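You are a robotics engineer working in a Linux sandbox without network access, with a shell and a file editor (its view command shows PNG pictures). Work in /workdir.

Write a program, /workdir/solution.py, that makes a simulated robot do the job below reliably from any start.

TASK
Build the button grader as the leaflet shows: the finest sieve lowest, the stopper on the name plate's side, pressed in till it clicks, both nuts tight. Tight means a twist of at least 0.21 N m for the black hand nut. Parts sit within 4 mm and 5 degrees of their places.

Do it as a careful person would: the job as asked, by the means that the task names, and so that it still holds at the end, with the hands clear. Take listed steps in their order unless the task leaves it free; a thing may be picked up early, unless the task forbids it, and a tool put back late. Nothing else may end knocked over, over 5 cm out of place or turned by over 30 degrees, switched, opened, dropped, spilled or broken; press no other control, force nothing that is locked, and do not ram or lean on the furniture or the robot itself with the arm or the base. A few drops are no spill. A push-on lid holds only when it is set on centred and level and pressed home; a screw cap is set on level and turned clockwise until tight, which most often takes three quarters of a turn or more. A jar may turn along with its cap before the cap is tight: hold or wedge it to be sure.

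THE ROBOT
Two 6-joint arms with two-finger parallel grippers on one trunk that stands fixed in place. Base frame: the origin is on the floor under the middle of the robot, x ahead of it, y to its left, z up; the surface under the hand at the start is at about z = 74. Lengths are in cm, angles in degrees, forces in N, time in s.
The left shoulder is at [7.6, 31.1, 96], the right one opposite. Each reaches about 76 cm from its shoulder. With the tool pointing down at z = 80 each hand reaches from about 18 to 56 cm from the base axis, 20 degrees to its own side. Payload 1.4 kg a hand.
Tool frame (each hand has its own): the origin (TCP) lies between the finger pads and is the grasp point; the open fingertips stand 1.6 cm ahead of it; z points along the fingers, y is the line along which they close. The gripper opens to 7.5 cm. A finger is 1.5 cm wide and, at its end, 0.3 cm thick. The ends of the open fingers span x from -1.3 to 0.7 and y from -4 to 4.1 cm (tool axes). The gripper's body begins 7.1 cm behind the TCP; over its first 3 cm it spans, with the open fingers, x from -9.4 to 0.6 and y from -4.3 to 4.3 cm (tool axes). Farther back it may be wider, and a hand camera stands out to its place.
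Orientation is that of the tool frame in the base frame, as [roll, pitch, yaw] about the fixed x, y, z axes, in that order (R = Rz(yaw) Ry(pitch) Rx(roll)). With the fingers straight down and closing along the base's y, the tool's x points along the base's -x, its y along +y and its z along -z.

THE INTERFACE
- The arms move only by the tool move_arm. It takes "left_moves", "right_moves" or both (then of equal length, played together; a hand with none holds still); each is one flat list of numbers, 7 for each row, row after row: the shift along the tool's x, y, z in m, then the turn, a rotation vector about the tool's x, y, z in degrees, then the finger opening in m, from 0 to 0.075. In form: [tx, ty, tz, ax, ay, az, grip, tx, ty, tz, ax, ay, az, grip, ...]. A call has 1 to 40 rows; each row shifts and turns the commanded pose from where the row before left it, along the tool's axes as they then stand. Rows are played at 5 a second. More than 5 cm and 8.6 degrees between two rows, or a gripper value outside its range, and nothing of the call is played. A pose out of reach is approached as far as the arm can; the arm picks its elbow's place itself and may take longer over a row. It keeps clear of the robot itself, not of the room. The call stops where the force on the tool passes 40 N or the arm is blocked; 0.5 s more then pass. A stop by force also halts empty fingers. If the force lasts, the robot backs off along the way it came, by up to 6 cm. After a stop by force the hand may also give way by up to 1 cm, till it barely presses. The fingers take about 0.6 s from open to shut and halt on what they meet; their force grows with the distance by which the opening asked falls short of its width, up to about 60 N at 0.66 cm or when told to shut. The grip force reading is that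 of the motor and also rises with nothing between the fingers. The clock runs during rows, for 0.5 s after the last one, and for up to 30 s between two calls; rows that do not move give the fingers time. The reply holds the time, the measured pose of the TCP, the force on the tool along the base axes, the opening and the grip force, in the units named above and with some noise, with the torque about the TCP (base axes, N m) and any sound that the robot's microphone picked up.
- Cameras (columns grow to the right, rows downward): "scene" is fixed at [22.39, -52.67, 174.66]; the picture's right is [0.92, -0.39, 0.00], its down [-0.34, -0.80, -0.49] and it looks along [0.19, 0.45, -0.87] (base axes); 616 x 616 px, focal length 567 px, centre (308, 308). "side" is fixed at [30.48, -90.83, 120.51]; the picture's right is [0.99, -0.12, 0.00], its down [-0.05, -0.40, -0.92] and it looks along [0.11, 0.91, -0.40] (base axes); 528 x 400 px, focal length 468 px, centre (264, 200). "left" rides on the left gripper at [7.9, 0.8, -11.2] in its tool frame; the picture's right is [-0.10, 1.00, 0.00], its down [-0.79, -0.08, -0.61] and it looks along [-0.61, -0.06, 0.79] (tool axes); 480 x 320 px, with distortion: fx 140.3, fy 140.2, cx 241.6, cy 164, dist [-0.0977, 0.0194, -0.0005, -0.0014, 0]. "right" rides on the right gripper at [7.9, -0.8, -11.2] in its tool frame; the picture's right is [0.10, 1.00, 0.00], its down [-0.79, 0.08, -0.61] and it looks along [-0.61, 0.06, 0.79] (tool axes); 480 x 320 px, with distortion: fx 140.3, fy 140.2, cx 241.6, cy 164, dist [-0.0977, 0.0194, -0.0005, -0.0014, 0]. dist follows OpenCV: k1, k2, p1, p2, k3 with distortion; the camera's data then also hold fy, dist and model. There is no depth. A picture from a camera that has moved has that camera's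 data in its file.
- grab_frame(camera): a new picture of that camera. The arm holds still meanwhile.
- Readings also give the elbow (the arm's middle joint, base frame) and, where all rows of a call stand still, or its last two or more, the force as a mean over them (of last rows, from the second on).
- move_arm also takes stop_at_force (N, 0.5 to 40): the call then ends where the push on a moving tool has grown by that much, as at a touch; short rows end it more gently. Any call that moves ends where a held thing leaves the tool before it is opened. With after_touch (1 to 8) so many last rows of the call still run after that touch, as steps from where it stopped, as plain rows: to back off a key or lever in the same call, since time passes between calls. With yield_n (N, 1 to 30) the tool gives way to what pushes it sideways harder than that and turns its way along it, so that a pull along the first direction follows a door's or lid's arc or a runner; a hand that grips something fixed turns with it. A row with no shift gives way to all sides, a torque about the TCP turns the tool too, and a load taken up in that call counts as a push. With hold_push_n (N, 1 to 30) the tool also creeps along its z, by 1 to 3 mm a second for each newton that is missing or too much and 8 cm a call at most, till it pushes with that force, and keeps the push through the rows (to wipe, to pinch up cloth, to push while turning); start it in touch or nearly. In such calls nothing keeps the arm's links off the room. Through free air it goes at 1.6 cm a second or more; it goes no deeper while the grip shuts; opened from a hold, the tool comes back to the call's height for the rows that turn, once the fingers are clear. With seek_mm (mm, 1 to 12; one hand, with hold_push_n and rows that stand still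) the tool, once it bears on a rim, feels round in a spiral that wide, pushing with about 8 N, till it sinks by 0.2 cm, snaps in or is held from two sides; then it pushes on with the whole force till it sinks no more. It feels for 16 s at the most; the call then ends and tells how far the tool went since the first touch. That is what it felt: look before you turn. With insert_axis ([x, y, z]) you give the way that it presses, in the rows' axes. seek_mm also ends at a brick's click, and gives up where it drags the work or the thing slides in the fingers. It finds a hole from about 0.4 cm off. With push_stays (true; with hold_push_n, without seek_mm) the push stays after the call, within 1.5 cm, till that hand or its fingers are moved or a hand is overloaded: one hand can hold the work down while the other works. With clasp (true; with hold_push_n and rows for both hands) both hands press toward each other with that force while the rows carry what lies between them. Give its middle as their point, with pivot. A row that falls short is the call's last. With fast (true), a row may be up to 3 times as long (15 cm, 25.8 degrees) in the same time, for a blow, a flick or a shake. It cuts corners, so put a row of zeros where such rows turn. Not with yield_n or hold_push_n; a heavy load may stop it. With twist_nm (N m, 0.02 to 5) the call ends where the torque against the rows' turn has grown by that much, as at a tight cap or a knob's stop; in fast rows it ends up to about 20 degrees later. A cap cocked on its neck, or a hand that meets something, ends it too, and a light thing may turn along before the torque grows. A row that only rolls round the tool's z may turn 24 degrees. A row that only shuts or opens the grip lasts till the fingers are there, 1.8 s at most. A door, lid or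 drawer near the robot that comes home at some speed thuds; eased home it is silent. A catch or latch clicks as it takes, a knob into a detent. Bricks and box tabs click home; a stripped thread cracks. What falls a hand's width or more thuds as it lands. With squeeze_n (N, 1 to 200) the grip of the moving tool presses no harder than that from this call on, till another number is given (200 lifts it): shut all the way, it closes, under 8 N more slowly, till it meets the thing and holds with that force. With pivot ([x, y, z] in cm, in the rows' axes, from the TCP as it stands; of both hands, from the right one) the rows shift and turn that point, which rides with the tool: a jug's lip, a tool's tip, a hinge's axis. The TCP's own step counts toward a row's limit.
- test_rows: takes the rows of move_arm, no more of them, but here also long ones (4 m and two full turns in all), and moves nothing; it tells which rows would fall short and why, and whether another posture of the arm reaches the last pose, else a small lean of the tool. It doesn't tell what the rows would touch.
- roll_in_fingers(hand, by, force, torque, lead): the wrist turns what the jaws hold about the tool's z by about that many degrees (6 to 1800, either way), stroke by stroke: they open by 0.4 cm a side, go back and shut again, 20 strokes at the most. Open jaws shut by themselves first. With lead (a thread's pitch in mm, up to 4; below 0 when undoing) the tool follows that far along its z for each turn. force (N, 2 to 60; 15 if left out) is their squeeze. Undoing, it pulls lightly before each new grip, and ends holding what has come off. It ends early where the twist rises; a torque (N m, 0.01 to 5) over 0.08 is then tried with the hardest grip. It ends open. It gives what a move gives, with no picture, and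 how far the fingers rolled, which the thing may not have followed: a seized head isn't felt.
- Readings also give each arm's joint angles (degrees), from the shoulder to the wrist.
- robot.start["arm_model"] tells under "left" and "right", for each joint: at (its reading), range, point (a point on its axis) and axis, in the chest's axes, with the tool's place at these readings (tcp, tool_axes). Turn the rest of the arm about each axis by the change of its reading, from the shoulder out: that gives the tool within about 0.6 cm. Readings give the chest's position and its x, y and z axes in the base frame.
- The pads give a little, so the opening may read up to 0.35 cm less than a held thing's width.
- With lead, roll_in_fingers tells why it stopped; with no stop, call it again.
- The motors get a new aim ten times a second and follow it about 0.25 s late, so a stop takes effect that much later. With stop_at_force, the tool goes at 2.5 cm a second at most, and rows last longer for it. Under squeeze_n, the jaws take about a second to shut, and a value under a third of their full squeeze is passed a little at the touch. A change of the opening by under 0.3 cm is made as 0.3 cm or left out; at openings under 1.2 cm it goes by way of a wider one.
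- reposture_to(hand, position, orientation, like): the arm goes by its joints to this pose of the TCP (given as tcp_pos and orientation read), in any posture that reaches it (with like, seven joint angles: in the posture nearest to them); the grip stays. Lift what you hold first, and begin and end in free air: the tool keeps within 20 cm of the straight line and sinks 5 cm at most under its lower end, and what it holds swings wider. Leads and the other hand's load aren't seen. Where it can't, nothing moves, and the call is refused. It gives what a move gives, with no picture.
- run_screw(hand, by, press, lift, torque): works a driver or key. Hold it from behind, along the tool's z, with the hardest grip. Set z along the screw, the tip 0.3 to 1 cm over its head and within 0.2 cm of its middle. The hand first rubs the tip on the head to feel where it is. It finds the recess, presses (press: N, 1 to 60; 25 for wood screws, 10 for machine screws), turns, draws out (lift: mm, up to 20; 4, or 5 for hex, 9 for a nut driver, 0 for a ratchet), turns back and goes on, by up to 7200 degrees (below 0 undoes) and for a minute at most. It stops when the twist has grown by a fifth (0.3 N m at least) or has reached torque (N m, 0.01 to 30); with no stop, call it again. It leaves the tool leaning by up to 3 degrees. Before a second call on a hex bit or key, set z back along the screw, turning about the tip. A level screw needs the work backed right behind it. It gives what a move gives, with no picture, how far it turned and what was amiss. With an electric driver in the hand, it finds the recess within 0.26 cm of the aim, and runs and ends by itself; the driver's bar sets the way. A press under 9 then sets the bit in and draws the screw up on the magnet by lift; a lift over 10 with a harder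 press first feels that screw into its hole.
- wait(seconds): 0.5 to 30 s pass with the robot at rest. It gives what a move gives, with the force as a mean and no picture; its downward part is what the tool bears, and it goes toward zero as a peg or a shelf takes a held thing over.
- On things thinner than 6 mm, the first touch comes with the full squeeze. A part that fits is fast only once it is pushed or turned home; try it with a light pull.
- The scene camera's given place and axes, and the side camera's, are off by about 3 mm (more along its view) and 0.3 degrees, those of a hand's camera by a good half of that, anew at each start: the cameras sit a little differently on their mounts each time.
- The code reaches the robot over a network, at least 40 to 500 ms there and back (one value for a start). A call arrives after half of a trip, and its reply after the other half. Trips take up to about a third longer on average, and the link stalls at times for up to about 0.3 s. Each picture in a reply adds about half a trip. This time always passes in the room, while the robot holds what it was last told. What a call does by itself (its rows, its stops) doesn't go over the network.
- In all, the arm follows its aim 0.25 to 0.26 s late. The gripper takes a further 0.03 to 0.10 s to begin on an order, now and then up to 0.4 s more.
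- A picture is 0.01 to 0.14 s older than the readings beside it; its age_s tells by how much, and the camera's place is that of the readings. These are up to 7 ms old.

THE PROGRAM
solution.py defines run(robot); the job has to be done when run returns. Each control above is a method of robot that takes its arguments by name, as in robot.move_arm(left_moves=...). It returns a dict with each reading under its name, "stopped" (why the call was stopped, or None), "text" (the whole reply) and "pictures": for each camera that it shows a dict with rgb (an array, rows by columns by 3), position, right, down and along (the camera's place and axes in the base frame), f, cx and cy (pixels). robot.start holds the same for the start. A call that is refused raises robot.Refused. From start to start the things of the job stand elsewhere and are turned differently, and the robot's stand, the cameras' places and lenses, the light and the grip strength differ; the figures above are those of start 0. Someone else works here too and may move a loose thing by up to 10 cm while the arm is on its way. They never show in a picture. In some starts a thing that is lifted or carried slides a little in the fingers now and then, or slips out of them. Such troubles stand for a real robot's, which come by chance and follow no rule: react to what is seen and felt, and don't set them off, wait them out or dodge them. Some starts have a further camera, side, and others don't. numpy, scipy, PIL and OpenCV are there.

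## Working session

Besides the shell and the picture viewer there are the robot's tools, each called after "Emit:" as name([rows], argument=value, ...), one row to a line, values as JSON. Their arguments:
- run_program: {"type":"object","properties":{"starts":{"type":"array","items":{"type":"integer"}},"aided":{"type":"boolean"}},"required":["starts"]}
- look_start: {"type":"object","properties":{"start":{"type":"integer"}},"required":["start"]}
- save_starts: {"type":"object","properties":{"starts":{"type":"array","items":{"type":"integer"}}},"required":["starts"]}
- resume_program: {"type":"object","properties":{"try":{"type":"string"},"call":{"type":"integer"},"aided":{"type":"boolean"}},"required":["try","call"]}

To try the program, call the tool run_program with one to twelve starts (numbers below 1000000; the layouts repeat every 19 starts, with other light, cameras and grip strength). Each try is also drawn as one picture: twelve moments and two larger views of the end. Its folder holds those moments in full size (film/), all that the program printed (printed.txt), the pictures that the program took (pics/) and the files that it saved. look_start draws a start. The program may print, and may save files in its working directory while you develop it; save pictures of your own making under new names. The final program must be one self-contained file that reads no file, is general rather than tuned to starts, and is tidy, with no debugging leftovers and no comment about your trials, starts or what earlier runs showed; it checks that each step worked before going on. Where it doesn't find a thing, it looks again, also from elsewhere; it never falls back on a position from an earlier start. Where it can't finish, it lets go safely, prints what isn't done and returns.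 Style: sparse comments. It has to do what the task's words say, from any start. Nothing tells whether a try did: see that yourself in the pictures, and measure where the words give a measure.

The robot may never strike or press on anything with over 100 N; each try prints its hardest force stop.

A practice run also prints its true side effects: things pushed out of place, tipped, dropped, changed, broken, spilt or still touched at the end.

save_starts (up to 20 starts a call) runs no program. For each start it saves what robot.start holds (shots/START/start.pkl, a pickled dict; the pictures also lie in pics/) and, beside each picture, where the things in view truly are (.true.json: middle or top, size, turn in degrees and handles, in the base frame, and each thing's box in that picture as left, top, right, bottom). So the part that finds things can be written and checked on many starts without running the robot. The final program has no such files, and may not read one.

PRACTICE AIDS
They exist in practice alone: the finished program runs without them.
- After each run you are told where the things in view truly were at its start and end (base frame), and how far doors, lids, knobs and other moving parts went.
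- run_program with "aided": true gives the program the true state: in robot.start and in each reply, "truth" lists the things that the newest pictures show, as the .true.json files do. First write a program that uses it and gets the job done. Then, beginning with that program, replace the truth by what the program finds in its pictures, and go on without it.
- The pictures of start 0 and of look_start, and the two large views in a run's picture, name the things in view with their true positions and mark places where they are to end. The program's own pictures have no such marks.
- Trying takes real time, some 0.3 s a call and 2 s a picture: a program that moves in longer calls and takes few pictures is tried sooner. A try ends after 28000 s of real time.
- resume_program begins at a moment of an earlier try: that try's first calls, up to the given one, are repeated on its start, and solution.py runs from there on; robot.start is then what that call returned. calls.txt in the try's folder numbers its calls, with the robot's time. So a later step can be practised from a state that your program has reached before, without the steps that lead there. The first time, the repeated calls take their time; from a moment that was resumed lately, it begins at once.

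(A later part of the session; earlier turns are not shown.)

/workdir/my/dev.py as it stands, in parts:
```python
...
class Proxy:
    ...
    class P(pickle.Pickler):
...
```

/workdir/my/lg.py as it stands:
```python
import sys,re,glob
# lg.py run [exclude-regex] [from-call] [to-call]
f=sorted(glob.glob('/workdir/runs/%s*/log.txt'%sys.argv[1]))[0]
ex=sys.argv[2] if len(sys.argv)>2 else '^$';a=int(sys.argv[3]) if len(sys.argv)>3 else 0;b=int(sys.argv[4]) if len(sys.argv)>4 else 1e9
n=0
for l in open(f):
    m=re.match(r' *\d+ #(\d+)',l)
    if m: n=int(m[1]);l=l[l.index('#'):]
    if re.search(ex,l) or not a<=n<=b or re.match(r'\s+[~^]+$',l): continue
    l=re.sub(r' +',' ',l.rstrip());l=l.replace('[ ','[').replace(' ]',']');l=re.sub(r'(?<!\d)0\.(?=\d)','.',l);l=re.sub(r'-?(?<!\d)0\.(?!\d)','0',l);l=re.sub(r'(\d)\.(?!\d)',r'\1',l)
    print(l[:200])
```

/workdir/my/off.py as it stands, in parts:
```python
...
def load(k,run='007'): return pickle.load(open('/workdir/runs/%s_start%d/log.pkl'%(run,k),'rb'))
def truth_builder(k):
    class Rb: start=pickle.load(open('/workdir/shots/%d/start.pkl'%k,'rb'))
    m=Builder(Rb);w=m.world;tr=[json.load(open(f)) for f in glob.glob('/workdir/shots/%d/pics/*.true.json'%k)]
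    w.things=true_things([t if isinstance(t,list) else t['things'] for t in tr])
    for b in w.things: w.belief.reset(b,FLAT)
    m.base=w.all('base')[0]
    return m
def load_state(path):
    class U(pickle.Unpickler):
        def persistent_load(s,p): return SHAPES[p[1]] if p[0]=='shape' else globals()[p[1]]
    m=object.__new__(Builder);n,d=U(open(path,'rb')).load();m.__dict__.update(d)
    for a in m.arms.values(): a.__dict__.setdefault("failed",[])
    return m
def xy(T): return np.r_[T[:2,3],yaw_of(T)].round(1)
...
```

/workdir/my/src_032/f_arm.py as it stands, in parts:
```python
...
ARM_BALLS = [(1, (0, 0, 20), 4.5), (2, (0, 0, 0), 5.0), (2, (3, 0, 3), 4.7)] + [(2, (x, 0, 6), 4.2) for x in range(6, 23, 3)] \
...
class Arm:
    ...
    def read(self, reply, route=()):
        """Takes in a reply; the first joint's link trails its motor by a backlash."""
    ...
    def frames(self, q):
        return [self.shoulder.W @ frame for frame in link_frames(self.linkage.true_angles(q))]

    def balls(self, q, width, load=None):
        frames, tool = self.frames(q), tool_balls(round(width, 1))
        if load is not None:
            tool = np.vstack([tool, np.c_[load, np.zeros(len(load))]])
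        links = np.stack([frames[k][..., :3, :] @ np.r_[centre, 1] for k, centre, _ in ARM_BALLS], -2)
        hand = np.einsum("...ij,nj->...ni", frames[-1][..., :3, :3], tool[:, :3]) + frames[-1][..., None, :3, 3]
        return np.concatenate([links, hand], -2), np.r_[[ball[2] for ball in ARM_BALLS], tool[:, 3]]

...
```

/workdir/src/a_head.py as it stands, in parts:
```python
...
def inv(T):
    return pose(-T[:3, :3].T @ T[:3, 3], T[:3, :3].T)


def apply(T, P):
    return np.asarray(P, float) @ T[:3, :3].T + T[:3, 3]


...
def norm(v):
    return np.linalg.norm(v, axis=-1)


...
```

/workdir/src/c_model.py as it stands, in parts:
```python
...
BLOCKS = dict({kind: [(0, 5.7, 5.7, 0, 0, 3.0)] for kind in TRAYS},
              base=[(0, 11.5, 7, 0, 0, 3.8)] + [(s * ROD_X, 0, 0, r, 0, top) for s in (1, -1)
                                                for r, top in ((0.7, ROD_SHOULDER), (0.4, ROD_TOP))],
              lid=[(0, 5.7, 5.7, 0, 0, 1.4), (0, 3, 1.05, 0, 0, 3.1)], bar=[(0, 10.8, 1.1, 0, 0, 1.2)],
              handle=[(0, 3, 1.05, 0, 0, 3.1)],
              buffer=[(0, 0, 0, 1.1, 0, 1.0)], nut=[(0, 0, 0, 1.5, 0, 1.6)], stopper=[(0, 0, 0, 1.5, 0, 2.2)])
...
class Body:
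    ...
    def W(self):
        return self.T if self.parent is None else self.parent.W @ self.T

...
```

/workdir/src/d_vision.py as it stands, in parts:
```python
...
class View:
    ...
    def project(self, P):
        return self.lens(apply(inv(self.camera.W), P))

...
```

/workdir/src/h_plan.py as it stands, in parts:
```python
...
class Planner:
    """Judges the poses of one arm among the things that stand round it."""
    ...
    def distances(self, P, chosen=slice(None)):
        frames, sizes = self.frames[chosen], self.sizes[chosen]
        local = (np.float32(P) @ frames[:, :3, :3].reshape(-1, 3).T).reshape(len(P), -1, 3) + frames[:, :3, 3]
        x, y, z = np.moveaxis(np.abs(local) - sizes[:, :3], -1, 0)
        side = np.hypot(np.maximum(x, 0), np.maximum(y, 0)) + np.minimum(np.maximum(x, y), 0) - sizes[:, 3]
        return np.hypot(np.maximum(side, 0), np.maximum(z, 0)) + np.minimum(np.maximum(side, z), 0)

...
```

```bash
cd /workdir; cp -r src my/src_034; cat my/ed.py; for s in 14 7 10 15 16 4 11 1; do echo "-- $s"; grep -E "TROUBLE|TEXT|STOPPED" runs/034_start$s/log.txt | cut -c1-200; done
```

```text
def sub(f,a,b):
    s=open(f).read();assert s.count(a)==1,(f,a,s.count(a));open(f,'w').write(s.replace(a,b))
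def cut(f,a,b,new):
    s=open(f).read();i=s.index(a);j=s.index(b,i) if b else len(s);open(f,'w').write(s[:i]+new+s[j:])
-- 14
 595 #263 TEXT the left forearm leant on something, up to 10 N
 595 #263 TROUBLE an arm touched something
 596 #264 TEXT the left forearm leant on something, up to 9 N
 596 #264 TROUBLE an arm touched something
 936 #421 TEXT heard: snap
1357 #610 STOPPED stopped in row 17 (right hand): the torque grew by the amount asked; the commanded pose is now the measured one
1357 #610 TEXT stopped in row 17 (right hand): the torque grew by the amount asked; the commanded pose is now the measured one
1682 #702 STOPPED stopped in row 5 (right hand): the torque grew by the amount asked; the commanded pose is now the measured one
1682 #702 TEXT stopped in row 5 (right hand): the torque grew by the amount asked; the commanded pose is now the measured one
-- 7
 893 #417 TEXT heard: snap
1106 #542 TROUBLE the buffer would not go in
1420 #707 STOPPED stopped in row 15 (right hand): the torque grew by the amount asked; the commanded pose is now the measured one
1420 #707 TEXT stopped in row 15 (right hand): the torque grew by the amount asked; the commanded pose is now the measured one
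1676 #791 STOPPED stopped in row 18 (left hand): the torque grew by the amount asked; the commanded pose is now the measured one
1676 #791 TEXT stopped in row 18 (left hand): the torque grew by the amount asked; the commanded pose is now the measured one
1695 #799 STOPPED stopped in row 5 (left hand): the torque grew by the amount asked; the commanded pose is now the measured one
1695 #799 TEXT stopped in row 5 (left hand): the torque grew by the amount asked; the commanded pose is now the measured one
-- 10
 346 #134 TROUBLE no clear way for the left hand
 441 #156 TROUBLE no clear way for the left hand
1280 #550 TEXT heard: snap
1751 #731 STOPPED stopped in row 15 (right hand): the torque grew by the amount asked; the commanded pose is now the measured one
1751 #731 TEXT stopped in row 15 (right hand): the torque grew by the amount asked; the commanded pose is now the measured one
2091 #825 STOPPED stopped in row 15 (left hand): the torque grew by the amount asked; the commanded pose is now the measured one
2091 #825 TEXT stopped in row 15 (left hand): the torque grew by the amount asked; the commanded pose is now the measured one
2136 #850 TEXT heard: pop
2300 #934 TROUBLE the stack stands out of line
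-- 15
 237 #84 TROUBLE the yellow is not where it was
 933 #398 TEXT heard: snap
1318 #567 STOPPED stopped in row 14 (right hand): the torque grew by the amount asked; the commanded pose is now the measured one
1318 #567 TEXT stopped in row 14 (right hand): the torque grew by the amount asked; the commanded pose is now the measured one
1616 #654 STOPPED stopped in row 14 (left hand): the torque grew by the amount asked; the commanded pose is now the measured one
1616 #654 TEXT stopped in row 14 (left hand): the torque grew by the amount asked; the commanded pose is now the measured one
-- 16
 142 #32 TROUBLE the white is not where it was
 726 #315 TEXT heard: snap
1120 #503 STOPPED stopped in row 18 (right hand): the torque grew by the amount asked; the commanded pose is now the measured one
1120 #503 TEXT stopped in row 18 (right hand): the torque grew by the amount asked; the commanded pose is now the measured one
1136 #511 STOPPED stopped in row 4 (right hand): the torque grew by the amount asked; the commanded pose is now the measured one
1136 #511 TEXT stopped in row 4 (right hand): the torque grew by the amount asked; the commanded pose is now the measured one
1408 #610 STOPPED stopped in row 14 (left hand): the torque grew by the amount asked; the commanded pose is now the measured one
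1408 #610 TEXT stopped in row 14 (left hand): the torque grew by the amount asked; the commanded pose is now the measured one
-- 4
 137 #32 TROUBLE the white is not where it was
 908 #419 TEXT heard: snap
1335 #599 STOPPED stopped in row 17 (right hand): the torque grew by the amount asked; the commanded pose is now the measured one
1335 #599 TEXT stopped in row 17 (right hand): the torque grew by the amount asked; the commanded pose is now the measured one
1353 #608 STOPPED stopped in row 4 (right hand): the torque grew by the amount asked; the commanded pose is now the measured one
1353 #608 TEXT stopped in row 4 (right hand): the torque grew by the amount asked; the commanded pose is now the measured one
1702 #725 STOPPED stopped in row 15 (left hand): the torque grew by the amount asked; the commanded pose is now the measured one
1702 #725 TEXT stopped in row 15 (left hand): the torque grew by the amount asked; the commanded pose is now the measured one
-- 11
1000 #484 TEXT heard: snap
1412 #661 STOPPED stopped in row 14 (right hand): the torque grew by the amount asked; the commanded pose is now the measured one
1412 #661 TEXT stopped in row 14 (right hand): the torque grew by the amount asked; the commanded pose is now the measured one
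1743 #768 STOPPED stopped in row 13 (left hand): the torque grew by the amount asked; the commanded pose is now the measured one
1743 #768 TEXT stopped in row 13 (left hand): the torque grew by the amount asked; the commanded pose is now the measured one
-- 1
 741 #329 TEXT heard: snap
1197 #529 STOPPED stopped in row 17 (left hand): the torque grew by the amount asked; the commanded pose is now the measured one
1197 #529 TEXT stopped in row 17 (left hand): the torque grew by the amount asked; the commanded pose is now the measured one
1643 #711 STOPPED stopped in row 15 (left hand): the torque grew by the amount asked; the commanded pose is now the measured one
1643 #711 TEXT stopped in row 15 (left hand): the torque grew by the amount asked; the commanded pose is now the measured one
```

```bash
cd /workdir; python3 my/lg.py 034_start10 'STATE|pull|turn' 828 900 | cut -c1-200; grep -l "heard: pop" runs/*/log.txt; grep -h "heard" runs/*/log.txt | sed 's/.*TEXT//' | sort | uniq -c
```

```text
#836 sight nut [110 79] rel [-9.23 -.03 23.69 -.01 -.09 0] TRUE [-9.3 .03 23.39] 40.0 0
#836 == end
#836 stack true [41.3 -5.8 -58] [0 .1] [-.1 .2] [-.1 .2] [-.1 .3] [-.1 .3] [9.2 -.1] [0 .2] est [0 0] [-.1 .2] [-.1 .2] [0 .2] [0 .2] [.1 .2] [.1 .1]
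#845 reach 5 err [-.04 0 .01] lead [.12 .6 -1.27 .62 -.71 1.42] [.33 .8 .8 .65 .47 .4]
#847 width 2.83
#849 sight stopper [35 24] rel [.1 -2.8 18.92 1.72 -.04 .17] TRUE [.05 -2.75 18.89] -113.0 0 hand [.51 -.3 -.67 -16.77 -9.77 59.46]
#849 stack true [41.3 -5.8 -58] [0 .1] [-.1 .2] [-.1 .2] [-.1 .3] [-.1 .3] [9.2 -.1] [0 .2] est [0 .2] [0 .1] [-.1 .2] [-.1 .2] [0 .3] [.1 .2] [.1 .2]
#850 TEXT heard: pop
#856 sight stopper [37 22] rel [.08 -2.73 19 .56 .06 -.08] TRUE [.02 -2.61 19.09] -113.0 1 hand [.54 -.32 -.72 -16.3 -9.64 59.51]
#861 sight stopper [37 18] rel [.09 -2.98 18.97 .17 .25 -.15] TRUE [0 -2.83 19.09] -113.0 2 hand [.56 -.31 -.76 -16.05 -9.3 59.5]
#866 sight stopper [37 18] rel [.11 -2.86 18.97 .51 -.02 -.08] TRUE [.05 -2.75 19.09] -113.0 2 hand [.55 -.31 -.76 -15.67 -9.22 59.55]
#866 stack true [41.3 -5.8 -58] [0 .1] [0 .1] [-.1 .2] [-.1 .1] [-.1 .1] [9.2 -.1] [0 .2] est [0 .2] [0 .1] [-.1 .1] [-.1 0] [0 0] [0 .1] [.1 .2]
#866 let_go
#871 reach 1 err [-.04 .03 -.01] lead [.12 .79 -1.27 .77 -.9 1.42] [.33 .79 .66 .56 .47 .4]
#873 width 2.83
#875 sight stopper [36 28] rel [.14 -2.85 19.03 1.15 -.04 -.13] TRUE [.14 -2.8 18.99] -114.0 0 hand [.6 -.36 -.63 -18.04 -10.51 59.11]
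#875 stack true [41.3 -5.8 -58] [0 .1] [0 .1] [-.1 .2] [-.1 .1] [-.1 .1] [9.2 -.1] [.1 .2] est [0 .2] [0 .1] [-.1 .1] [-.1 .1] [0 .1] [0 .1] [.1 .2]
#882 sight stopper [36 22] rel [.07 -2.75 19.04 .94 -.16 -.27] TRUE [.02 -2.61 18.99] -114.0 1 hand [.63 -.37 -.61 -17.56 -10.46 59.17]
#890 sight stopper [36 23] rel [.01 -2.78 19.03 .5 -.39 -.19] TRUE [-.03 -2.69 18.99] -114.0 1 hand [.62 -.37 -.62 -17.09 -10.71 59.26]
#897 sight stopper [36 23] rel [.06 -2.69 19.04 1.5 .24 .2] TRUE [.02 -2.61 18.99] -113.0 1 hand [.63 -.36 -.62 -15.96 -9.88 59.32]
#897 stack true [41.3 -5.8 -58] [-.1 .1] [0 .1] [-.1 .2] [0 .1] [-.1 .2] [9.2 -.1] [0 .4] est [0 .2] [0 .1] [-.1 .1] [-.1 .1] [0 .2] [-.1 .2] [0 .4]
#897 let_go
runs/034_start10/log.txt
      1  heard: pop
     30  heard: snap
      2  heard: thud
```

```bash
cd /workdir; python3 my/lg.py 034_start14 'STATE|pull' 245 280 | cut -c1-200; sed -n '846,853p' runs/034_start10/calls.txt | cut -c1-300
```

```text
#257 sight base [622 525] rel [48.5 .8 -111] [51.9 5.6 -91]
#257 stack true [48.1 1.8 -111] [-.1 .1] [-.1 .1] [-.2 .2] [-.2 .2] [-.2 .2] [41.2 14.7] est [0 .1] [-.1 .1] [-.2 .1] [-.2 .2] [-.2 .2] [-.2 .2]
#257 set_aside bar
#257 detour bar 1.3
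#257 pick bar [34.3 8.9 105.6] left .2 (5, 0)
#260 sight bar [146 135] rel [-2.52 -16.11 -.01 .02 .05 36.6] TRUE [-2.47 -16.16 -.01] 37.0 0
#261 reach 1 err [.15 -.1 .1] lead [-.03 -.4 .2 -.25 -.08 -.02] [.35 .97 .43 .27 .42 .27]
#262 sight bar [148 136] rel [-2.52 -16.11 -.01 .02 .03 36.59] TRUE [-2.47 -16.16 -.01] 37.0 0
#263 TEXT the left forearm leant on something, up to 10 N
#263 TROUBLE an arm touched something
#263 recover
#264 TEXT the left forearm leant on something, up to 9 N
#264 TROUBLE an arm touched something
#264 recover
#267 == lid
#269 sight base [286 230] rel [48.5 .9 -111] [48.1 1.8 -111]
#269 reach 0 err [.11 .03 .12] lead [-.09 -.28 -.04 .1 .21 .16] [.29 .74 .62 .4 .43 .23]
#270 reach 1 err [-.01 .02 .1] lead [-.09 -.16 -.08 .06 .18 .22] [.29 .75 .62 .38 .44 .24]
#272 width 1.39
846 2265.2 s move_arm
847 2266.4 s move_arm
848 2266.9 s grab_frame
849 2267.7 s grab_frame
850 2270.4 s move_arm
851 2272.0 s move_arm
852 2273.6 s move_arm
853 2275.3 s move_arm
```

```bash
cd /workdir; ls runs/034_start14 | grep -v -E "^o[0-9]|pkl"; cat runs/034_start14/printed.txt | tail; grep -h "leant" runs/*/log.txt | wc -l; grep "leant" runs/03*/log.txt | cut -c1-150; ls runs/034_start14 | grep -E "^o02[56]"; ls runs/034_start14/pics | head -3
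```

```text
calls.txt
film
film.png
log.txt
pics
printed.txt
solution.py
Setback: an arm touched something
Setback: an arm touched something
DONE
53
runs/030_start12/log.txt: 733 #272 TEXT the left forearm leant on something, up to 13 N
runs/030_start12/log.txt: 734 #273 TEXT the left forearm leant on something, up to 12 N
runs/030_start12/log.txt: 734 #274 TEXT the left forearm leant on something, up to 10 N
runs/030_start12/log.txt: 735 #275 TEXT the left forearm leant on something, up to 7 N
runs/030_start12/log.txt: 736 #276 TEXT the left forearm leant on something, up to 12 N
runs/030_start12/log.txt: 737 #277 TEXT the left forearm leant on something, up to 13 N
runs/030_start12/log.txt: 738 #278 TEXT the left forearm leant on something, up to 12 N
runs/030_start12/log.txt: 739 #279 TEXT the left forearm leant on something, up to 11 N
runs/030_start12/log.txt: 740 #280 TEXT the left forearm leant on something, up to 11 N
runs/030_start12/log.txt: 779 #294 TEXT the left forearm leant on something, up to 14 N
runs/030_start12/log.txt: 780 #295 TEXT the left forearm leant on something, up to 14 N
runs/030_start12/log.txt: 781 #296 TEXT the left forearm leant on something, up to 15 N
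runs/030_start12/log.txt: 782 #297 TEXT the left forearm leant on something, up to 12 N
runs/030_start12/log.txt: 782 #298 TEXT the left forearm leant on something, up to 14 N
runs/030_start12/log.txt: 783 #299 TEXT the left forearm leant on something, up to 14 N
runs/030_start12/log.txt: 784 #300 TEXT the left forearm leant on something, up to 12 N
runs/030_start12/log.txt: 785 #301 TEXT the left forearm leant on something, up to 12 N
runs/030_start12/log.txt: 786 #302 TEXT the left forearm leant on something, up to 12 N
runs/030_start12/log.txt: 811 #311 TEXT the left forearm leant on something, up to 7 N
runs/030_start12/log.txt: 812 #312 TEXT the left forearm leant on something, up to 5 N
runs/030_start12/log.txt: 814 #314 TEXT the left forearm leant on something, up to 6 N
runs/030_start12/log.txt: 814 #315 TEXT the left forearm leant on something, up to 8 N
runs/030_start12/log.txt: 815 #316 TEXT the left forearm leant on something, up to 11 N
runs/030_start12/log.txt: 816 #317 TEXT the left forearm leant on something, up to 11 N
runs/030_start12/log.txt: 816 #318 TEXT the left forearm leant on something, up to 11 N
runs/030_start12/log.txt: 817 #319 TEXT the left forearm leant on something, up to 18 N
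runs/030_start12/log.txt: 818 #320 TEXT the left forearm leant on something, up to 18 N
runs/030_start12/log.txt: 819 #321 TEXT the left forearm leant on something, up to 16 N
runs/030_start12/log.txt: 820 #322 TEXT the left forearm leant on something, up to 13 N
runs/030_start12/log.txt: 831 #326 TEXT the left forearm leant on something, up to 6 N
runs/030_start12/log.txt: 855 #335 TEXT the left forearm leant on something, up to 13 N
runs/030_start12/log.txt: 855 #336 TEXT the left forearm leant on something, up to 12 N
runs/030_start12/log.txt: 856 #337 TEXT the left forearm leant on something, up to 9 N
runs/030_start12/log.txt: 857 #338 TEXT the left forearm leant on something, up to 12 N
runs/030_start12/log.txt: 858 #339 TEXT the left forearm leant on something, up to 11 N
runs/030_start12/log.txt: 859 #340 TEXT the left forearm leant on something, up to 12 N
runs/030_start12/log.txt: 860 #341 TEXT the left forearm leant on something, up to 15 N
runs/030_start12/log.txt: 861 #342 TEXT the left forearm leant on something, up to 13 N
runs/030_start12/log.txt: 861 #343 TEXT the left forearm leant on something, up to 8 N
runs/030_start12/log.txt: 888 #355 TEXT the left forearm leant on something, up to 5 N
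runs/030_start12/log.txt: 888 #356 TEXT the left forearm leant on something, up to 4 N
runs/030_start12/log.txt: 890 #358 TEXT the left forearm leant on something, up to 9 N
runs/030_start12/log.txt: 891 #359 TEXT the left forearm leant on something, up to 9 N
runs/030_start12/log.txt: 892 #360 TEXT the left forearm leant on something, up to 9 N
runs/030_start12/log.txt: 892 #361 TEXT the left forearm leant on something, up to 10 N
runs/030_start12/log.txt: 893 #362 TEXT the left forearm leant on something, up to 10 N
runs/030_start12/log.txt: 894 #363 TEXT the left forearm leant on something, up to 11 N
runs/030_start12/log.txt: 895 #364 TEXT the left forearm leant on something, up to 11 N
runs/032_start9/log.txt:1465 #519 TEXT the right forearm leant on something, up to 14 N
runs/033_start11/log.txt: 140 #81 TEXT the right forearm leant on something, up to 8 N
runs/033_start16/log.txt: 668 #372 TEXT the left forearm leant on something, up to 4 N
runs/034_start14/log.txt: 595 #263 TEXT the left forearm leant on something, up to 10 N
runs/034_start14/log.txt: 596 #264 TEXT the left forearm leant on something, up to 9 N
o0252_right.jpg
o0252_scene.jpg
o0257_right.jpg
o0257_scene.jpg
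o0260_left.jpg
o0262_left.jpg
o0266_left.jpg
o0269_right.jpg
000_left.json
000_left.png
000_right.json
```

```bash
cd /workdir; for s in 0 1 4 7 10 11 14 15 16; do echo "-- $s"; awk '/== bar/{if(!b){print last;b=1}} /stack true/{last=$0; if(e==1){print; e=2}} /== end/{if(!e)e=1}' runs/034_start$s/log.txt | sed 's/  */ /g; s/est.*//' | cut -c1-150; done; cat my/off.py
```

```text
-- 0
1213 #537 stack true [ 43.4 1.2 -90. ] [-0.1 0.1] [-0.2 0.2] [-0.2 0.1] [-0.2 0.1] [-0.2 0. ] [22.5 5.5] [-0.1 0.1] 
2005 #811 stack true [ 43.5 1.2 -90. ] [-0.1 0. ] [-0.2 0.1] [-0.2 0.1] [-0.2 0.1] [-0.2 0.1] [ 9.2 -0.1] [-0.1 0.2] 
-- 1
 747 #332 stack true [ 35.1 2.9 -155. ] [-0.1 0. ] [-0.1 0. ] [-0.1 -0. ] [0. 0.] [0. 0.1] [26.6 26.2] [ 0.2 -0.1] 
1664 #722 stack true [ 35.1 2.9 -155. ] [0. 0.] [-0.1 0. ] [-0. -0.1] [0. 0.] [0.1 0. ] [ 9.3 -0. ] [ 0.2 -0.1] 
-- 4
 917 #422 stack true [ 45.4 -0.9 -79. ] [-0. -0.] [-0.1 0.1] [-0.1 0. ] [-0.1 0. ] [-0. -0.1] [ 10.3 -12.6] [0. 0.1] 
1721 #735 stack true [ 45.4 -0.9 -78. ] [-0.1 0. ] [-0.2 0.1] [-0.2 0.1] [-0.1 0. ] [-0.1 -0.1] [ 9.2 -0.1] [0. 0.] 
-- 7
 902 #420 stack true [ 42.8 2.2 -103. ] [-0.1 -0. ] [-0.1 0.1] [-0.1 0.1] [-0.1 0.1] [0. 0.] [30.2 21.8] [-0.1 -0.1] 
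1708 #807 stack true [ 42.8 2.2 -103. ] [-0.1 -0. ] [-0.1 0.1] [-0.1 0.2] [-0.1 0.1] [0. 0.] [9.1 0.1] [-0.1 -0.1] 
-- 10
1287 #553 stack true [ 41.4 -5.7 -58. ] [-0.1 0.1] [-0.1 0.1] [-0.1 0.2] [-0.1 0.2] [-0. 0.1] [ 15.5 -15.4] [0.1 0.1] 
2114 #836 stack true [ 41.3 -5.8 -58. ] [-0. 0.1] [-0.1 0.2] [-0.1 0.2] [-0.1 0.3] [-0.1 0.3] [ 9.2 -0.1] [0. 0.2] 
-- 11
1008 #487 stack true [ 42.3 5. -112. ] [-0.1 -0. ] [-0.1 -0. ] [-0.1 -0. ] [-0.1 -0. ] [-0.1 0.1] [ 2.8 12.3] [0. 0.] 
1761 #778 stack true [ 42.3 5. -112. ] [-0.1 -0. ] [-0.1 -0. ] [-0.1 -0. ] [-0.1 -0. ] [-0.2 -0.1] [9.2 0. ] [-0. -0.2] 
-- 14
 945 #424 stack true [ 41.9 -14.2 -103. ] [-0.1 0.1] [-0.2 -0. ] [-0.1 -0. ] [-0.1 -0. ] [-0.1 -0. ] [25.8 11.3] [-0.2 -0. ] 
1701 #712 stack true [ 41.9 -14.2 -103. ] [-0.1 0.1] [-0.2 -0. ] [-0.1 -0. ] [-0.1 -0. ] [-0.1 -0.1] [9.2 0.1] [-0.2 -0.3] 
-- 15
 942 #401 stack true [ 38.7 -8.2 -82. ] [-0.1 0. ] [-0.2 0. ] [-0.2 0.1] [-0.1 0. ] [-0.1 0. ] [34.2 7.6] [-0.1 0. ] 
1637 #665 stack true [ 38.7 -8.2 -82. ] [-0.1 0. ] [-0.2 0. ] [-0.2 0. ] [-0.1 0. ] [-0.1 -0.1] [9.2 0. ] [-0.1 -0.1] 
-- 16
 740 #324 stack true [ 44.8 1.1 -109. ] [0. 0.] [-0. 0.1] [0.1 0.1] [0. 0.] [0. 0.] [34.6 -3.6] [-0.2 0.2] 
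1428 #621 stack true [ 44.9 1.1 -108. ] [-0. 0.] [-0. 0.1] [-0. 0.] [-0. 0.] [ 0. -0.1] [-9.3 0. ] [-0.2 -0.2] 
import pickle,time,sys,glob,json
for f in sorted(glob.glob('/workdir/src/*.py')): exec(compile(open(f).read(),f,'exec'))
np.set_printoptions(precision=2,suppress=True,linewidth=170)
NAME={'grader base':'base','white catch pan':'white','wooden lid':'lid','cross bar':'bar','rubber buffer':'buffer','orange stopper':'stopper','black hand nut':'nut'}
def true_things(truths):
    o={}
    for truth in truths:
      for t in truth:
        k=NAME.get(t['name'],t['name'].split()[0])
        if k in SHAPES and 'box' not in t['name']: o[(k,tuple(t['centre']))]=Body(flat(*t['centre'][:2],TABLE,t['yaw']),None,k)
    return list(o.values())
def draw(e,k=2):
    im=cv2.resize(e.view.rgb[:,:,::-1].astype(np.uint8),None,fx=k,fy=k,interpolation=cv2.INTER_CUBIC)
    if len(e.owner):
      W=np.array([b.W for b in e.bodies])[e.owner];uv=e.view.project(np.einsum('nij,nj->ni',W[:,:3,:3],e.local)+W[:,:3,3])
      for u,h in zip(uv,e.match):
        cv2.circle(im,tuple(int(round(((x+.5)*k-.5)*16)) for x in u),12,(0,255,0) if h>.5 else (0,255,255) if h>.15 else (0,0,255),-1,cv2.LINE_AA,4)
    return im
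def load(k,run='007'): return pickle.load(open('/workdir/runs/%s_start%d/log.pkl'%(run,k),'rb'))
def truth_builder(k):
    class Rb: start=pickle.load(open('/workdir/shots/%d/start.pkl'%k,'rb'))
    m=Builder(Rb);w=m.world;tr=[json.load(open(f)) for f in glob.glob('/workdir/shots/%d/pics/*.true.json'%k)]
    w.things=true_things([t if isinstance(t,list) else t['things'] for t in tr])
    for b in w.things: w.belief.reset(b,FLAT)
    m.base=w.all('base')[0]
    return m
def load_state(path):
    class U(pickle.Unpickler):
        def persistent_load(s,p): return SHAPES[p[1]] if p[0]=='shape' else globals()[p[1]]
    m=object.__new__(Builder);n,d=U(open(path,'rb')).load();m.__dict__.update(d)
    for a in m.arms.values(): a.__dict__.setdefault("failed",[])
    return m
def xy(T): return np.r_[T[:2,3],yaw_of(T)].round(1)
from PIL import Image
def picture(run,call,cam):
    calls=[int(l.split()[0]) for l in open('/workdir/runs/%s/calls.txt'%run) if 'grab_frame' in l]
    files=sorted((f for f in glob.glob('/workdir/runs/%s/pics/*.png'%run) if '/000_' not in f),key=lambda f:int(f.split('/')[-1].split('_')[0]))
    f=files[calls.index(call)][:-4];assert f.endswith(cam),f
    p=json.load(open(f+'.json'));p['rgb']=np.array(Image.open(f+'.png').convert('RGB'));return p
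def put_arm(m,run,call,cam,width=None):
    """sets the arm to where it stood for that picture"""
    a=m.arms[cam];C=pose((7.9,0.8*a.side,-11.2),np.eye(3))
    st=pickle.load(open('/workdir/shots/0/start.pkl','rb'));C=inv(read_pose(st,cam))@camera_pose(st['pictures'][cam])
    T=camera_pose(picture(run,call,cam))@inv(C)
    a.read({cam+'_tcp_pos':T[:3,3],cam+'_orientation':Rotation.from_matrix(T[:3,:3]).as_euler('xyz',degrees=True),cam+'_gripper_width':width or a.width,cam+'_torque':[0,0,0]})
def fake_look(m,run,call,cam,width=None):
    if cam in m.arms: put_arm(m,run,call,cam,width)
    class R:
        def grab_frame(camera): return {'pictures':{cam:picture(run,call,cam)}}
    m.world.robot=R
    return m.world.look(cam)
def frames_of(run):
    calls=[int(l.split()[0]) for l in open('/workdir/runs/%s/calls.txt'%run) if 'grab_frame' in l]
    files=sorted((f for f in glob.glob('/workdir/runs/%s/pics/*.png'%run) if '/000_' not in f),key=lambda f:int(f.split('/')[-1].split('_')[0]))
    return [(c,f.split('_')[-1][:-4]) for c,f in zip(calls,files)]
```

```bash
cd /workdir; export OMP_NUM_THREADS=1 OPENBLAS_NUM_THREADS=1; ls runs/034_start14/rec* runs/033_start11/rec* runs/033_start16/rec* runs/032_start9/rec*; cat > my/t1.py <<'E'
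exec(open('/workdir/my/off.py').read())
for f,side in (('034_start14/rec263','left'),('033_start11/rec81','right'),('033_start16/rec372','left'),('032_start9/rec519','right')):
    try: m=load_state('/workdir/runs/%s.pkl'%f)
    except Exception as e: print(f,e);continue
    a=m.arms[side];P=Planner(m.world,a);c,r=a.balls(a.linkage.q,a.width)
    d=P.distances(c)-r[:,None]
    names=['shelf','shL','shR']+[t.kind for t in m.world.things if t.parent is not a.hand for b in BLOCKS[t.kind]]
    print(f,'q',a.linkage.q,'place',a.place,'base',xy(m.base.W))
    for k in range(len(ARM_BALLS)):
        j=d[k].argmin();print('  ',ARM_BALLS[k],c[k],'%.1f'%d[k,j],names[j] if j<len(names) else 'arm')
E
python3 my/t1.py
```

```text
runs/032_start9/rec519.pkl
runs/032_start9/rec619.pkl
runs/033_start11/rec275.pkl
runs/033_start11/rec321.pkl
runs/033_start11/rec367.pkl
runs/033_start11/rec46.pkl
runs/033_start11/rec61.pkl
runs/033_start11/rec81.pkl
runs/033_start16/rec108.pkl
runs/033_start16/rec230.pkl
runs/033_start16/rec288.pkl
runs/033_start16/rec341.pkl
runs/033_start16/rec372.pkl
runs/033_start16/rec432.pkl
runs/033_start16/rec447.pkl
runs/033_start16/rec461.pkl
runs/033_start16/rec475.pkl
runs/033_start16/rec489.pkl
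runs/033_start16/rec49.pkl
runs/033_start16/rec503.pkl
runs/033_start16/rec58.pkl
runs/033_start16/rec66.pkl
runs/034_start14/rec263.pkl
runs/034_start14/rec264.pkl
034_start14/rec263 q [-38.53  32.06 113.54  23.2   -5.97  37.08] place [ 35.63   8.18  77.13 -74.95   8.58   2.57] base [  48.5    0.8 -111. ]
   (1, (0, 0, 20), 4.5) [ 17.26  20.82 112.9 ] 7.5 shL
   (2, (0, 0, 0), 5.0) [ 19.85  18.66 118.34] 13.3 shL
   (2, (3, 0, 3), 4.7) [ 23.08  16.02 117.56] 15.9 shL
   (2, (6, 0, 6), 4.2) [ 26.31  13.38 116.78] 19.3 shL
   (2, (9, 0, 6), 4.2) [ 27.63  12.32 114.31] 19.6 shL
   (2, (12, 0, 6), 4.2) [ 28.96  11.26 111.83] 20.2 shL
   (2, (15, 0, 6), 4.2) [ 30.28  10.2  109.36] 18.0 black
   (2, (18, 0, 6), 4.2) [ 31.6    9.14 106.88] 15.1 black
   (2, (21, 0, 6), 4.2) [ 32.92   8.08 104.4 ] 12.2 black
   (2, (24.5, 0, 6), 4.8) [ 34.47   6.84 101.52] 8.3 black
   (3, (3.7, 0, 0), 4.2) [34.91  6.52 97.86] 6.3 black
   (3, (4, 0, 3.5), 4.2) [37.62  4.3  98.08] 3.7 black
   (3, (7.4, 0, 3.5), 4.2) [38.02  3.99 94.72] 1.6 black
   (4, (0, 0, 0), 4.2) [35.35  6.19 94.2 ] 4.7 black
033_start11/rec81 q [ 49.52  49.23  85.    22.28  16.45 -32.17] place [36.37  7.55 76.4  85.4  25.74 -0.66] base [ 53.1   8.7 179.2]
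   (1, (0, 0, 20), 4.5) [ 16.88 -17.83 109.05] 6.5 shR
   (2, (0, 0, 0), 5.0) [ 19.97 -14.08 113.21] 12.3 shR
   (2, (3, 0, 3), 4.7) [ 22.71 -10.84 113.22] 16.3 shR
   (2, (6, 0, 6), 4.2) [ 25.45  -7.61 113.23] 20.7 shR
   (2, (9, 0, 6), 4.2) [ 26.85  -6.01 111.11] 21.3 base
   (2, (12, 0, 6), 4.2) [ 28.25  -4.41 108.99] 18.5 base
   (2, (15, 0, 6), 4.2) [ 29.65  -2.81 106.88] 15.7 base
   (2, (18, 0, 6), 4.2) [ 31.05  -1.21 104.76] 12.9 base
   (2, (21, 0, 6), 4.2) [ 32.45   0.39 102.64] 10.3 base
   (2, (24.5, 0, 6), 4.8) [ 34.09   2.26 100.17] 6.8 base
   (3, (3.7, 0, 0), 4.2) [35.02  3.27 96.74] 5.7 base
   (3, (4, 0, 3.5), 4.2) [37.18  5.85 97.77] 2.8 base
   (3, (7.4, 0, 3.5), 4.2) [38.04  6.78 94.61] 1.4 base
   (4, (0, 0, 0), 4.2) [35.96  4.29 93.31] 4.3 base
033_start16/rec372 q [-41.27  36.9   86.83  54.14   2.26  64.08] place [  38.95    7.41   84.75 -109.58   -3.7     3.2 ] base [  43.5    5.6 -110.3]
   (1, (0, 0, 20), 4.5) [ 15.36  20.9  112.04] 5.9 shL
   (2, (0, 0, 0), 5.0) [ 18.24  18.31 117.14] 11.8 shL
   (2, (3, 0, 3), 4.7) [ 21.36  15.56 117.95] 15.5 shL
   (2, (6, 0, 6), 4.2) [ 24.48  12.8  118.77] 19.7 shL
   (2, (9, 0, 6), 4.2) [ 26.35  11.17 117.09] 20.7 shL
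   (2, (12, 0, 6), 4.2) [ 28.23   9.53 115.42] 19.7 base
   (2, (15, 0, 6), 4.2) [ 30.11   7.9  113.75] 16.8 base
   (2, (18, 0, 6), 4.2) [ 31.98   6.26 112.07] 13.9 base
   (2, (21, 0, 6), 4.2) [ 33.86   4.62 110.4 ] 11.0 base
   (2, (24.5, 0, 6), 4.8) [ 36.05   2.72 108.44] 7.1 base
   (3, (3.7, 0, 0), 4.2) [ 36.15   2.67 104.75] 4.9 base
   (3, (4, 0, 3.5), 4.2) [ 38.78   0.35 104.55] 2.6 base
   (3, (7.4, 0, 3.5), 4.2) [ 38.87   0.3  101.15] -0.1 base
   (4, (0, 0, 0), 4.2) [ 36.25   2.62 101.05] 2.8 base
032_start9/rec519 q [14.48 50.85 89.9  67.02 15.08 27.93] place [ 32.04 -16.89  79.05 -17.54 -30.65   0.15] base [  42.4    4.1 -111. ]
   (1, (0, 0, 20), 4.5) [ 22.57 -25.65 108.85] 7.2 shR
   (2, (0, 0, 0), 5.0) [ 27.36 -24.45 112.92] 12.9 shR
   (2, (3, 0, 3), 4.7) [ 31.46 -23.45 112.49] 16.8 shR
   (2, (6, 0, 6), 4.2) [ 35.56 -22.45 112.06] 18.2 base
   (2, (9, 0, 6), 4.2) [ 37.41 -22.02 109.73] 16.2 buffer
   (2, (12, 0, 6), 4.2) [ 39.26 -21.59 107.41] 14.5 buffer
   (2, (15, 0, 6), 4.2) [ 41.1  -21.15 105.08] 12.9 bar
   (2, (18, 0, 6), 4.2) [ 42.95 -20.72 102.76] 11.8 bar
   (2, (21, 0, 6), 4.2) [ 44.79 -20.29 100.43] 11.2 bar
   (2, (24.5, 0, 6), 4.8) [ 46.95 -19.79  97.72] 10.6 bar
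   (3, (3.7, 0, 0), 4.2) [ 45.33 -20.21  94.42] 10.9 bar
   (3, (4, 0, 3.5), 4.2) [ 48.24 -19.51  92.57] 11.9 bar
   (3, (7.4, 0, 3.5), 4.2) [ 46.75 -19.9   89.54] 11.9 base
   (4, (0, 0, 0), 4.2) [ 43.71 -20.63  91.12] 11.3 bar
```

```bash
cd /workdir; export OMP_NUM_THREADS=1 OPENBLAS_NUM_THREADS=1; cat > my/t1.py <<'E'
exec(open('/workdir/my/off.py').read())
for f,side in (('034_start14/rec263','left'),('034_start14/rec264','left'),('033_start11/rec81','right'),('033_start16/rec372','left')):
    m=load_state('/workdir/runs/%s.pkl'%f)
    a=m.arms[side];F=a.frames(a.linkage.q)[3]
    P=np.vstack([apply(t.W,t.shape.points) for t in m.world.things if t.parent is not a.hand])
    L=apply(inv(F),P)
    print(f)
    for c in ((7.4,0,3.5),(7.2,0,6),(7.2,0,7.5)):
        d=norm(L-c);k=d.argmin();print('  ',c,L[k],'%.1f'%d[k])
E
python3 my/t1.py; python3 my/lg.py 032_start9 'reach|stack|STATE' 505 522; ls runs/034_start14/pics | grep side | head; ls shots/0/pics
```

```text
034_start14/rec263
   (7.4, 0, 3.5) [10.02  1.66  8.39] 5.8
   (7.2, 0, 6) [10.04  1.09  8.57] 4.0
   (7.2, 0, 7.5) [10.07  0.53  8.76] 3.2
034_start14/rec264
   (7.4, 0, 3.5) [12.55  1.64  8.32] 7.2
   (7.2, 0, 6) [12.57  1.07  8.51] 6.0
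   (7.2, 0, 7.5) [12.59  0.5   8.69] 5.5
033_start11/rec81
   (7.4, 0, 3.5) [ 9.2  -2.7   8.03] 5.6
   (7.2, 0, 6) [ 8.54 -2.65  8.36] 3.8
   (7.2, 0, 7.5) [ 8.59 -2.54  8.49] 3.1
033_start16/rec372
   (7.4, 0, 3.5) [ 9.98 -1.49  6.39] 4.1
   (7.2, 0, 6) [ 9.98 -1.35  6.53] 3.1
   (7.2, 0, 7.5) [ 9.99 -1.32  6.82] 3.2
#506 sight buffer [67 36] rel [9.22 -.04 22.79 .29 .64 -.01] TRUE [9.21 0 22.69] 64.0 0
#506 == buffer
#506 detour buffer 18.7
#506 pick buffer [32.7 5.9 0] right 14.0 -30
#508 sight buffer [29 25] rel [1.81 -9.68 .03 -.04 .03 11] TRUE [1.89 -9.66 -.01] 123.0 0
#511 sight buffer [32 25] rel [1.78 -9.68 .04 -.04 .03 11] TRUE [1.89 -9.66 -.01] 123.0 0
#514 width 2.02
#515 sight buffer [22 14] rel [1.84 -9.65 .04 -.04 .03 10.99] TRUE [1.98 -9.63 -.01] 123.0 0
#517 sight buffer [22 19] rel [1.2 -11.71 3.74 .39 .1 10.88] TRUE [1.38 -11.68 3.7] 123.0 1 hand [-.12 -.07 .39 -.02 .39 -.38]
#517 set_down [31.8 -16.9 101.7]
#519 TEXT the right forearm leant on something, up to 14 N
#519 TROUBLE an arm touched something
#519 recover
#520 set_down [26.5 -29.7 126.4]
000_side.json
000_side.png
000_left.json
000_left.png
000_left.true.json
000_right.json
000_right.png
000_right.true.json
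000_scene.json
000_scene.png
000_scene.true.json
000_side.json
000_side.png
000_side.true.json
```

```bash
cd /workdir; export OMP_NUM_THREADS=1 OPENBLAS_NUM_THREADS=1; cat > my/t2.py <<'E'
exec(open('/workdir/my/off.py').read())
m=truth_builder(0);st=pickle.load(open('/workdir/shots/0/start.pkl','rb'))
out=[]
for cam in ('side',):
    v=View(st['pictures'][cam],m.world.cameras[cam]);k=3
    im=cv2.resize(v.rgb[:,:,::-1].astype(np.uint8),None,fx=k,fy=k,interpolation=cv2.INTER_CUBIC)
    a=m.arms['right'];F=a.frames(a.linkage.q)
    for (l,c,r),col in [(b,(0,255,0)) for b in ARM_BALLS]+[((3,(7.2,0,7.5),3.1),(0,0,255)),((3,(7.2,0,4.5),3.1),(0,0,255))]:
        P=apply(F[l],c);uv=v.project(P);d=(P-v.camera.W[:3,3])@v.camera.W[:3,2]
        cv2.circle(im,tuple(int(x*k) for x in uv),int(r/d*v.focal[0]*k),col,1,cv2.LINE_AA)
    cv2.imwrite('my/x.png',im[0:750,300:1100])
E
python3 my/t2.py
```

```text
(no output)
```

View /workdir/my/x.png

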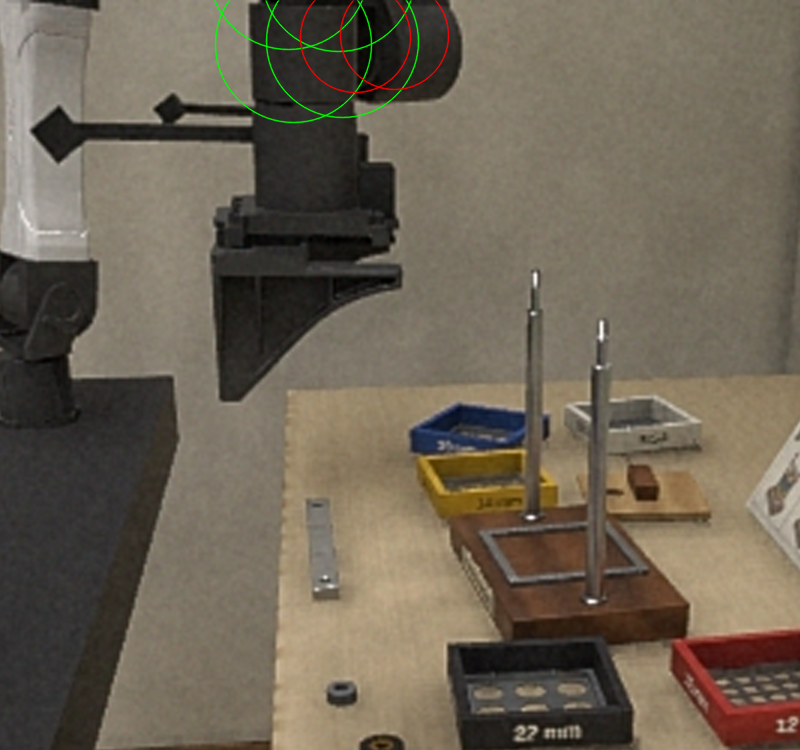

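```bash
cd /workdir; python3 my/lg.py 034_start7 'STATE|pull|reach' 455 560 | cut -c1-170 | awk 'NR<14 || NR%3==0'; python3 my/lg.py 034_start10 'STATE|reach|stack' 115 170 | cut -c1-170
```

```text
#456 sight bar [87 70] rel [.01 .09 21.64 .03 .38 .1] TRUE [0 0 21.49] .0 1 hand [.01 .05 .17 -.32 .34 -.31]
#456 let_go
#460 sight bar [199 170] rel [-.02 .1 21.6 -.07 .24 .14] TRUE [0 0 21.49] .0 0
#460 == buffer
#460 pick buffer [43.8 -45.4 0] right 2.9 25
#463 sight buffer [43 40] rel [46.59 11.16 .03 -.09 .01 -97.32] TRUE [46.44 11.34 -.01] -77.0 0
#466 sight buffer [43 36] rel [46.58 11.18 .03 -.08 .01 -97.31] TRUE [46.44 11.34 -.01] -77.0 0
#470 width 2.0
#471 sight buffer [29 19] rel [46.57 11.28 .03 -.09 0 -97.31] TRUE [46.44 11.34 -.01] -77.0 0
#473 sight buffer [29 21] rel [46.65 11.46 4.31 -.37 .15 -97.37] TRUE [46.42 11.43 4.29] -77.0 0 hand [-.28 .01 .11 -.18 .56 -.06]
#473 enter
#477 sight buffer [48 27] rel [9.12 .11 25.56 -.17 -.47 -.24] TRUE [9.32 .1 25.59] 20.0 1 hand [-.28 -.01 .07 -.13 .13 -.05]
#480 sight buffer [28 19] rel [9.18 .06 25.28 -1.01 -1.17 -.76] TRUE [9.32 .1 25.29] 19.0 0 hand [-.29 0 .06 -.41 -.19 -.05]
#482 wiggle
#493 sight buffer [29 18] rel [9.13 -.01 24.6 -.81 -.9 -.37] TRUE [9.34 0 24.59] 20.0 1 hand [-.3 0 .07 -.46 -.49 -.05]
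#501 sight buffer [50 22] rel [8.89 -.04 25.3 -.22 .65 1.33] TRUE [9.05 -.07 25.29] 22.0 3 hand [-.3 0 .08 -.5 -.34 -.05]
#505 sight buffer [30 18] rel [9.04 .07 24.54 .62 .2 -.01] TRUE [9.22 .08 24.59] 20.0 3 hand [-.3 0 .07 -.56 -.2 -.06]
#518 sight buffer [30 18] rel [9.43 .06 24.73 -.6 -1.22 -1.01] TRUE [9.63 .07 24.79] 19.0 1 hand [-.3 0 .08 -.51 -.12 -.06]
#525 sight buffer [50 22] rel [8.76 .01 25.13 .35 .07 1.23] TRUE [8.93 .01 25.2] 22.0 2 hand [-.29 0 .08 -.54 0 -.06]
#530 wiggle
#539 sight buffer [30 20] rel [9.62 .01 24.75 -.99 -.97 .33] TRUE [9.75 -.01 24.79] 21.0 1 hand [-.29 .01 .09 -.7 .05 -.06]
#542 TROUBLE the buffer would not go in
#547 sight buffer [30 23] rel [40.61 13.5 3.21 -.12 -.43 -93.89] TRUE [40.39 13.53 3.2] -73.0 2 hand [-.29 .01 .09 -.62 -.08 -.06]
#557 == buffer
#118 sight red [438 359] rel [.15 .11 5.84 .3 -.45 -.44] TRUE [.1 .01 5.8] -90.0 0 hand [.08 .04 .06 .1 -.35 .22]
#118 nested
#118 let_go
#122 sight red [491 399] rel [.15 .12 5.82 .43 -.38 -.36] TRUE [.1 .01 5.8] -90.0 0
#122 == yellow
#122 pick yellow [38.5 32 84.5] left 10.4 (35, -1, 1.5)
#124 sight yellow [402 369] rel [-21.74 -23.2 -.03 .03 -.11 89.19] TRUE [-21.65 -23.28 0] 179.0 0
#128 sight yellow [380 304] rel [-21.74 -23.19 -.03 .05 -.11 89.23] TRUE [-21.65 -23.28 0] 179.0 0
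#131 width .72
#132 sight yellow [337 257] rel [-21.76 -23.18 -.02 .12 -.12 89.27] TRUE [-21.65 -23.28 0] 179.0 0
#134 sight yellow [339 289] rel [-21.85 -22.87 4.18 .92 -.47 89.84] TRUE [-21.68 -22.98 4.2] 179.0 1 hand [.01 .06 .15 .28 -.13 .41]
#134 nest
#134 TROUBLE no clear way for the left hand
#134 recover
#135 set_down [38.2 30.4 -21.2]
#138 sight yellow [459 407] rel [-20.21 -23.48 2.97 -.23 -.06 73.94] TRUE [-20.12 -23.54 3] 164.0 0 hand [-.01 .04 .15 0 -.2 .42]
#140 let_go
#143 sight yellow [383 337] rel [-20.19 -23.39 -.01 -.05 -.07 73.52] TRUE [-20.13 -23.44 0] 164.0 0
#146 == yellow
#146 detour yellow 11.2
#146 pick yellow [38.2 30.4 -21.2] left 11.4 (35, -1, 1.5)
#148 sight yellow [395 367] rel [-20.19 -23.41 -.02 0 -.13 73.53] TRUE [-20.13 -23.44 0] 164.0 0
#150 sight yellow [379 327] rel [-20.2 -23.41 -.02 .01 -.14 73.51] TRUE [-20.13 -23.44 0] 164.0 0
#153 width .72
#154 sight yellow [338 276] rel [-20.22 -23.39 -.02 .04 -.14 73.55] TRUE [-20.13 -23.44 0] 164.0 0
#156 sight yellow [337 294] rel [-20.22 -23.05 4.21 .71 -.48 73.86] TRUE [-20.06 -23.14 4.2] 164.0 1 hand [.06 .05 .07 .07 .01 .48]
#156 nest
#156 TROUBLE no clear way for the left hand
#156 recover
#157 set_down [43.7 32.3 1.7]
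#160 sight yellow [451 392] rel [-22.49 -18.26 2.98 -.33 -.16 96.18] TRUE [-22.29 -18.31 3] -174.0 1 hand [.05 .06 .06 .07 .14 .55]
#162 let_go
#165 sight yellow [382 312] rel [-22.51 -18.08 -.02 -.04 -.07 96.1] TRUE [-22.41 -18.12 0] -174.0 0
#168 == yellow
#168 detour yellow 11.3
#168 pick yellow [43.7 32.3 1.4] left 11.3 (45, 1, -3)
#170 sight yellow [311 239] rel [-22.53 -18.08 -.01 .1 -.1 6.12] TRUE [-22.41 -18.12 0] -174.0 0
```

```bash
cd /workdir; python3 my/lg.py 034_start0 'STATE|pull|reach|stack' 385 446 | cut -c1-170
```

```text
#389 sight stopper [34 26] rel [-.17 -2.91 20.23 -1.68 .09 -2.35] TRUE [-.2 -2.1 19.89] -89.0 5 hand [.11 -.73 .64 -6.66 -.73 -.15]
#393 sight stopper [34 25] rel [-.03 -3.11 20.11 -2.17 -.8 .49] TRUE [-.2 -2.3 19.79] -86.0 4 hand [.11 -.74 .63 -6.69 -.75 -.15]
#400 sight stopper [34 25] rel [.03 -3.07 19.95 -2.06 -.98 .48] TRUE [-.1 -2.2 19.59] -86.0 4 hand [.11 -.73 .63 -6.67 -.81 -.14]
#402 sight stopper [34 24] rel [-.03 -3.02 19.92 -1.95 -.56 -.75] TRUE [-.1 -2.2 19.59] -87.0 4 hand [.11 -.73 .64 -6.64 -.82 -.14]
#402 wiggle
#404 sight stopper [34 23] rel [.01 -2.98 19.92 .96 .49 -.11] TRUE [-.1 -2.2 19.59] -87.0 7 hand [.12 -.73 .65 -6.58 -.83 -.13]
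#413 sight stopper [34 26] rel [-.06 -2.82 19.99 -.33 -.32 .39] TRUE [-.2 -2 19.69] -86.0 6 hand [.12 -.74 .65 -6.5 -.86 -.13]
#420 sight stopper [33 24] rel [-.11 -2.57 19.83 1.42 .03 -2.32] TRUE [-.2 -1.6 19.79] -88.0 7 hand [.13 -.75 .65 -6.52 -.88 -.13]
#427 sight stopper [33 25] rel [.03 -2.47 19.8 1.34 .32 -.43] TRUE [-.2 -1.4 19.89] -87.0 7 hand [.14 -.75 .66 -6.49 -.89 -.13]
#433 sight stopper [33 27] rel [-.08 -2.49 19.92 1.61 .68 -.77] TRUE [-.2 -1.4 20.09] -87.0 7 hand [.14 -.76 .65 -6.64 -.85 -.13]
#435 sight stopper [33 26] rel [-.08 -2.36 19.74 2.22 .42 -.84] TRUE [-.3 -1.2 19.99] -87.0 7 hand [.14 -.76 .65 -6.69 -.82 -.13]
#435 wiggle
#437 sight stopper [33 23] rel [-.04 -2.25 19.93 .64 -.05 .09] TRUE [-.2 -1 19.99] -86.0 6 hand [.15 -.76 .66 -6.64 -.78 -.14]
#446 sight stopper [33 24] rel [-.08 -2.94 20.36 -.82 .68 -.6] TRUE [-.2 -2.1 19.99] -87.0 6 hand [.14 -.77 .66 -6.68 -.74 -.13]
```

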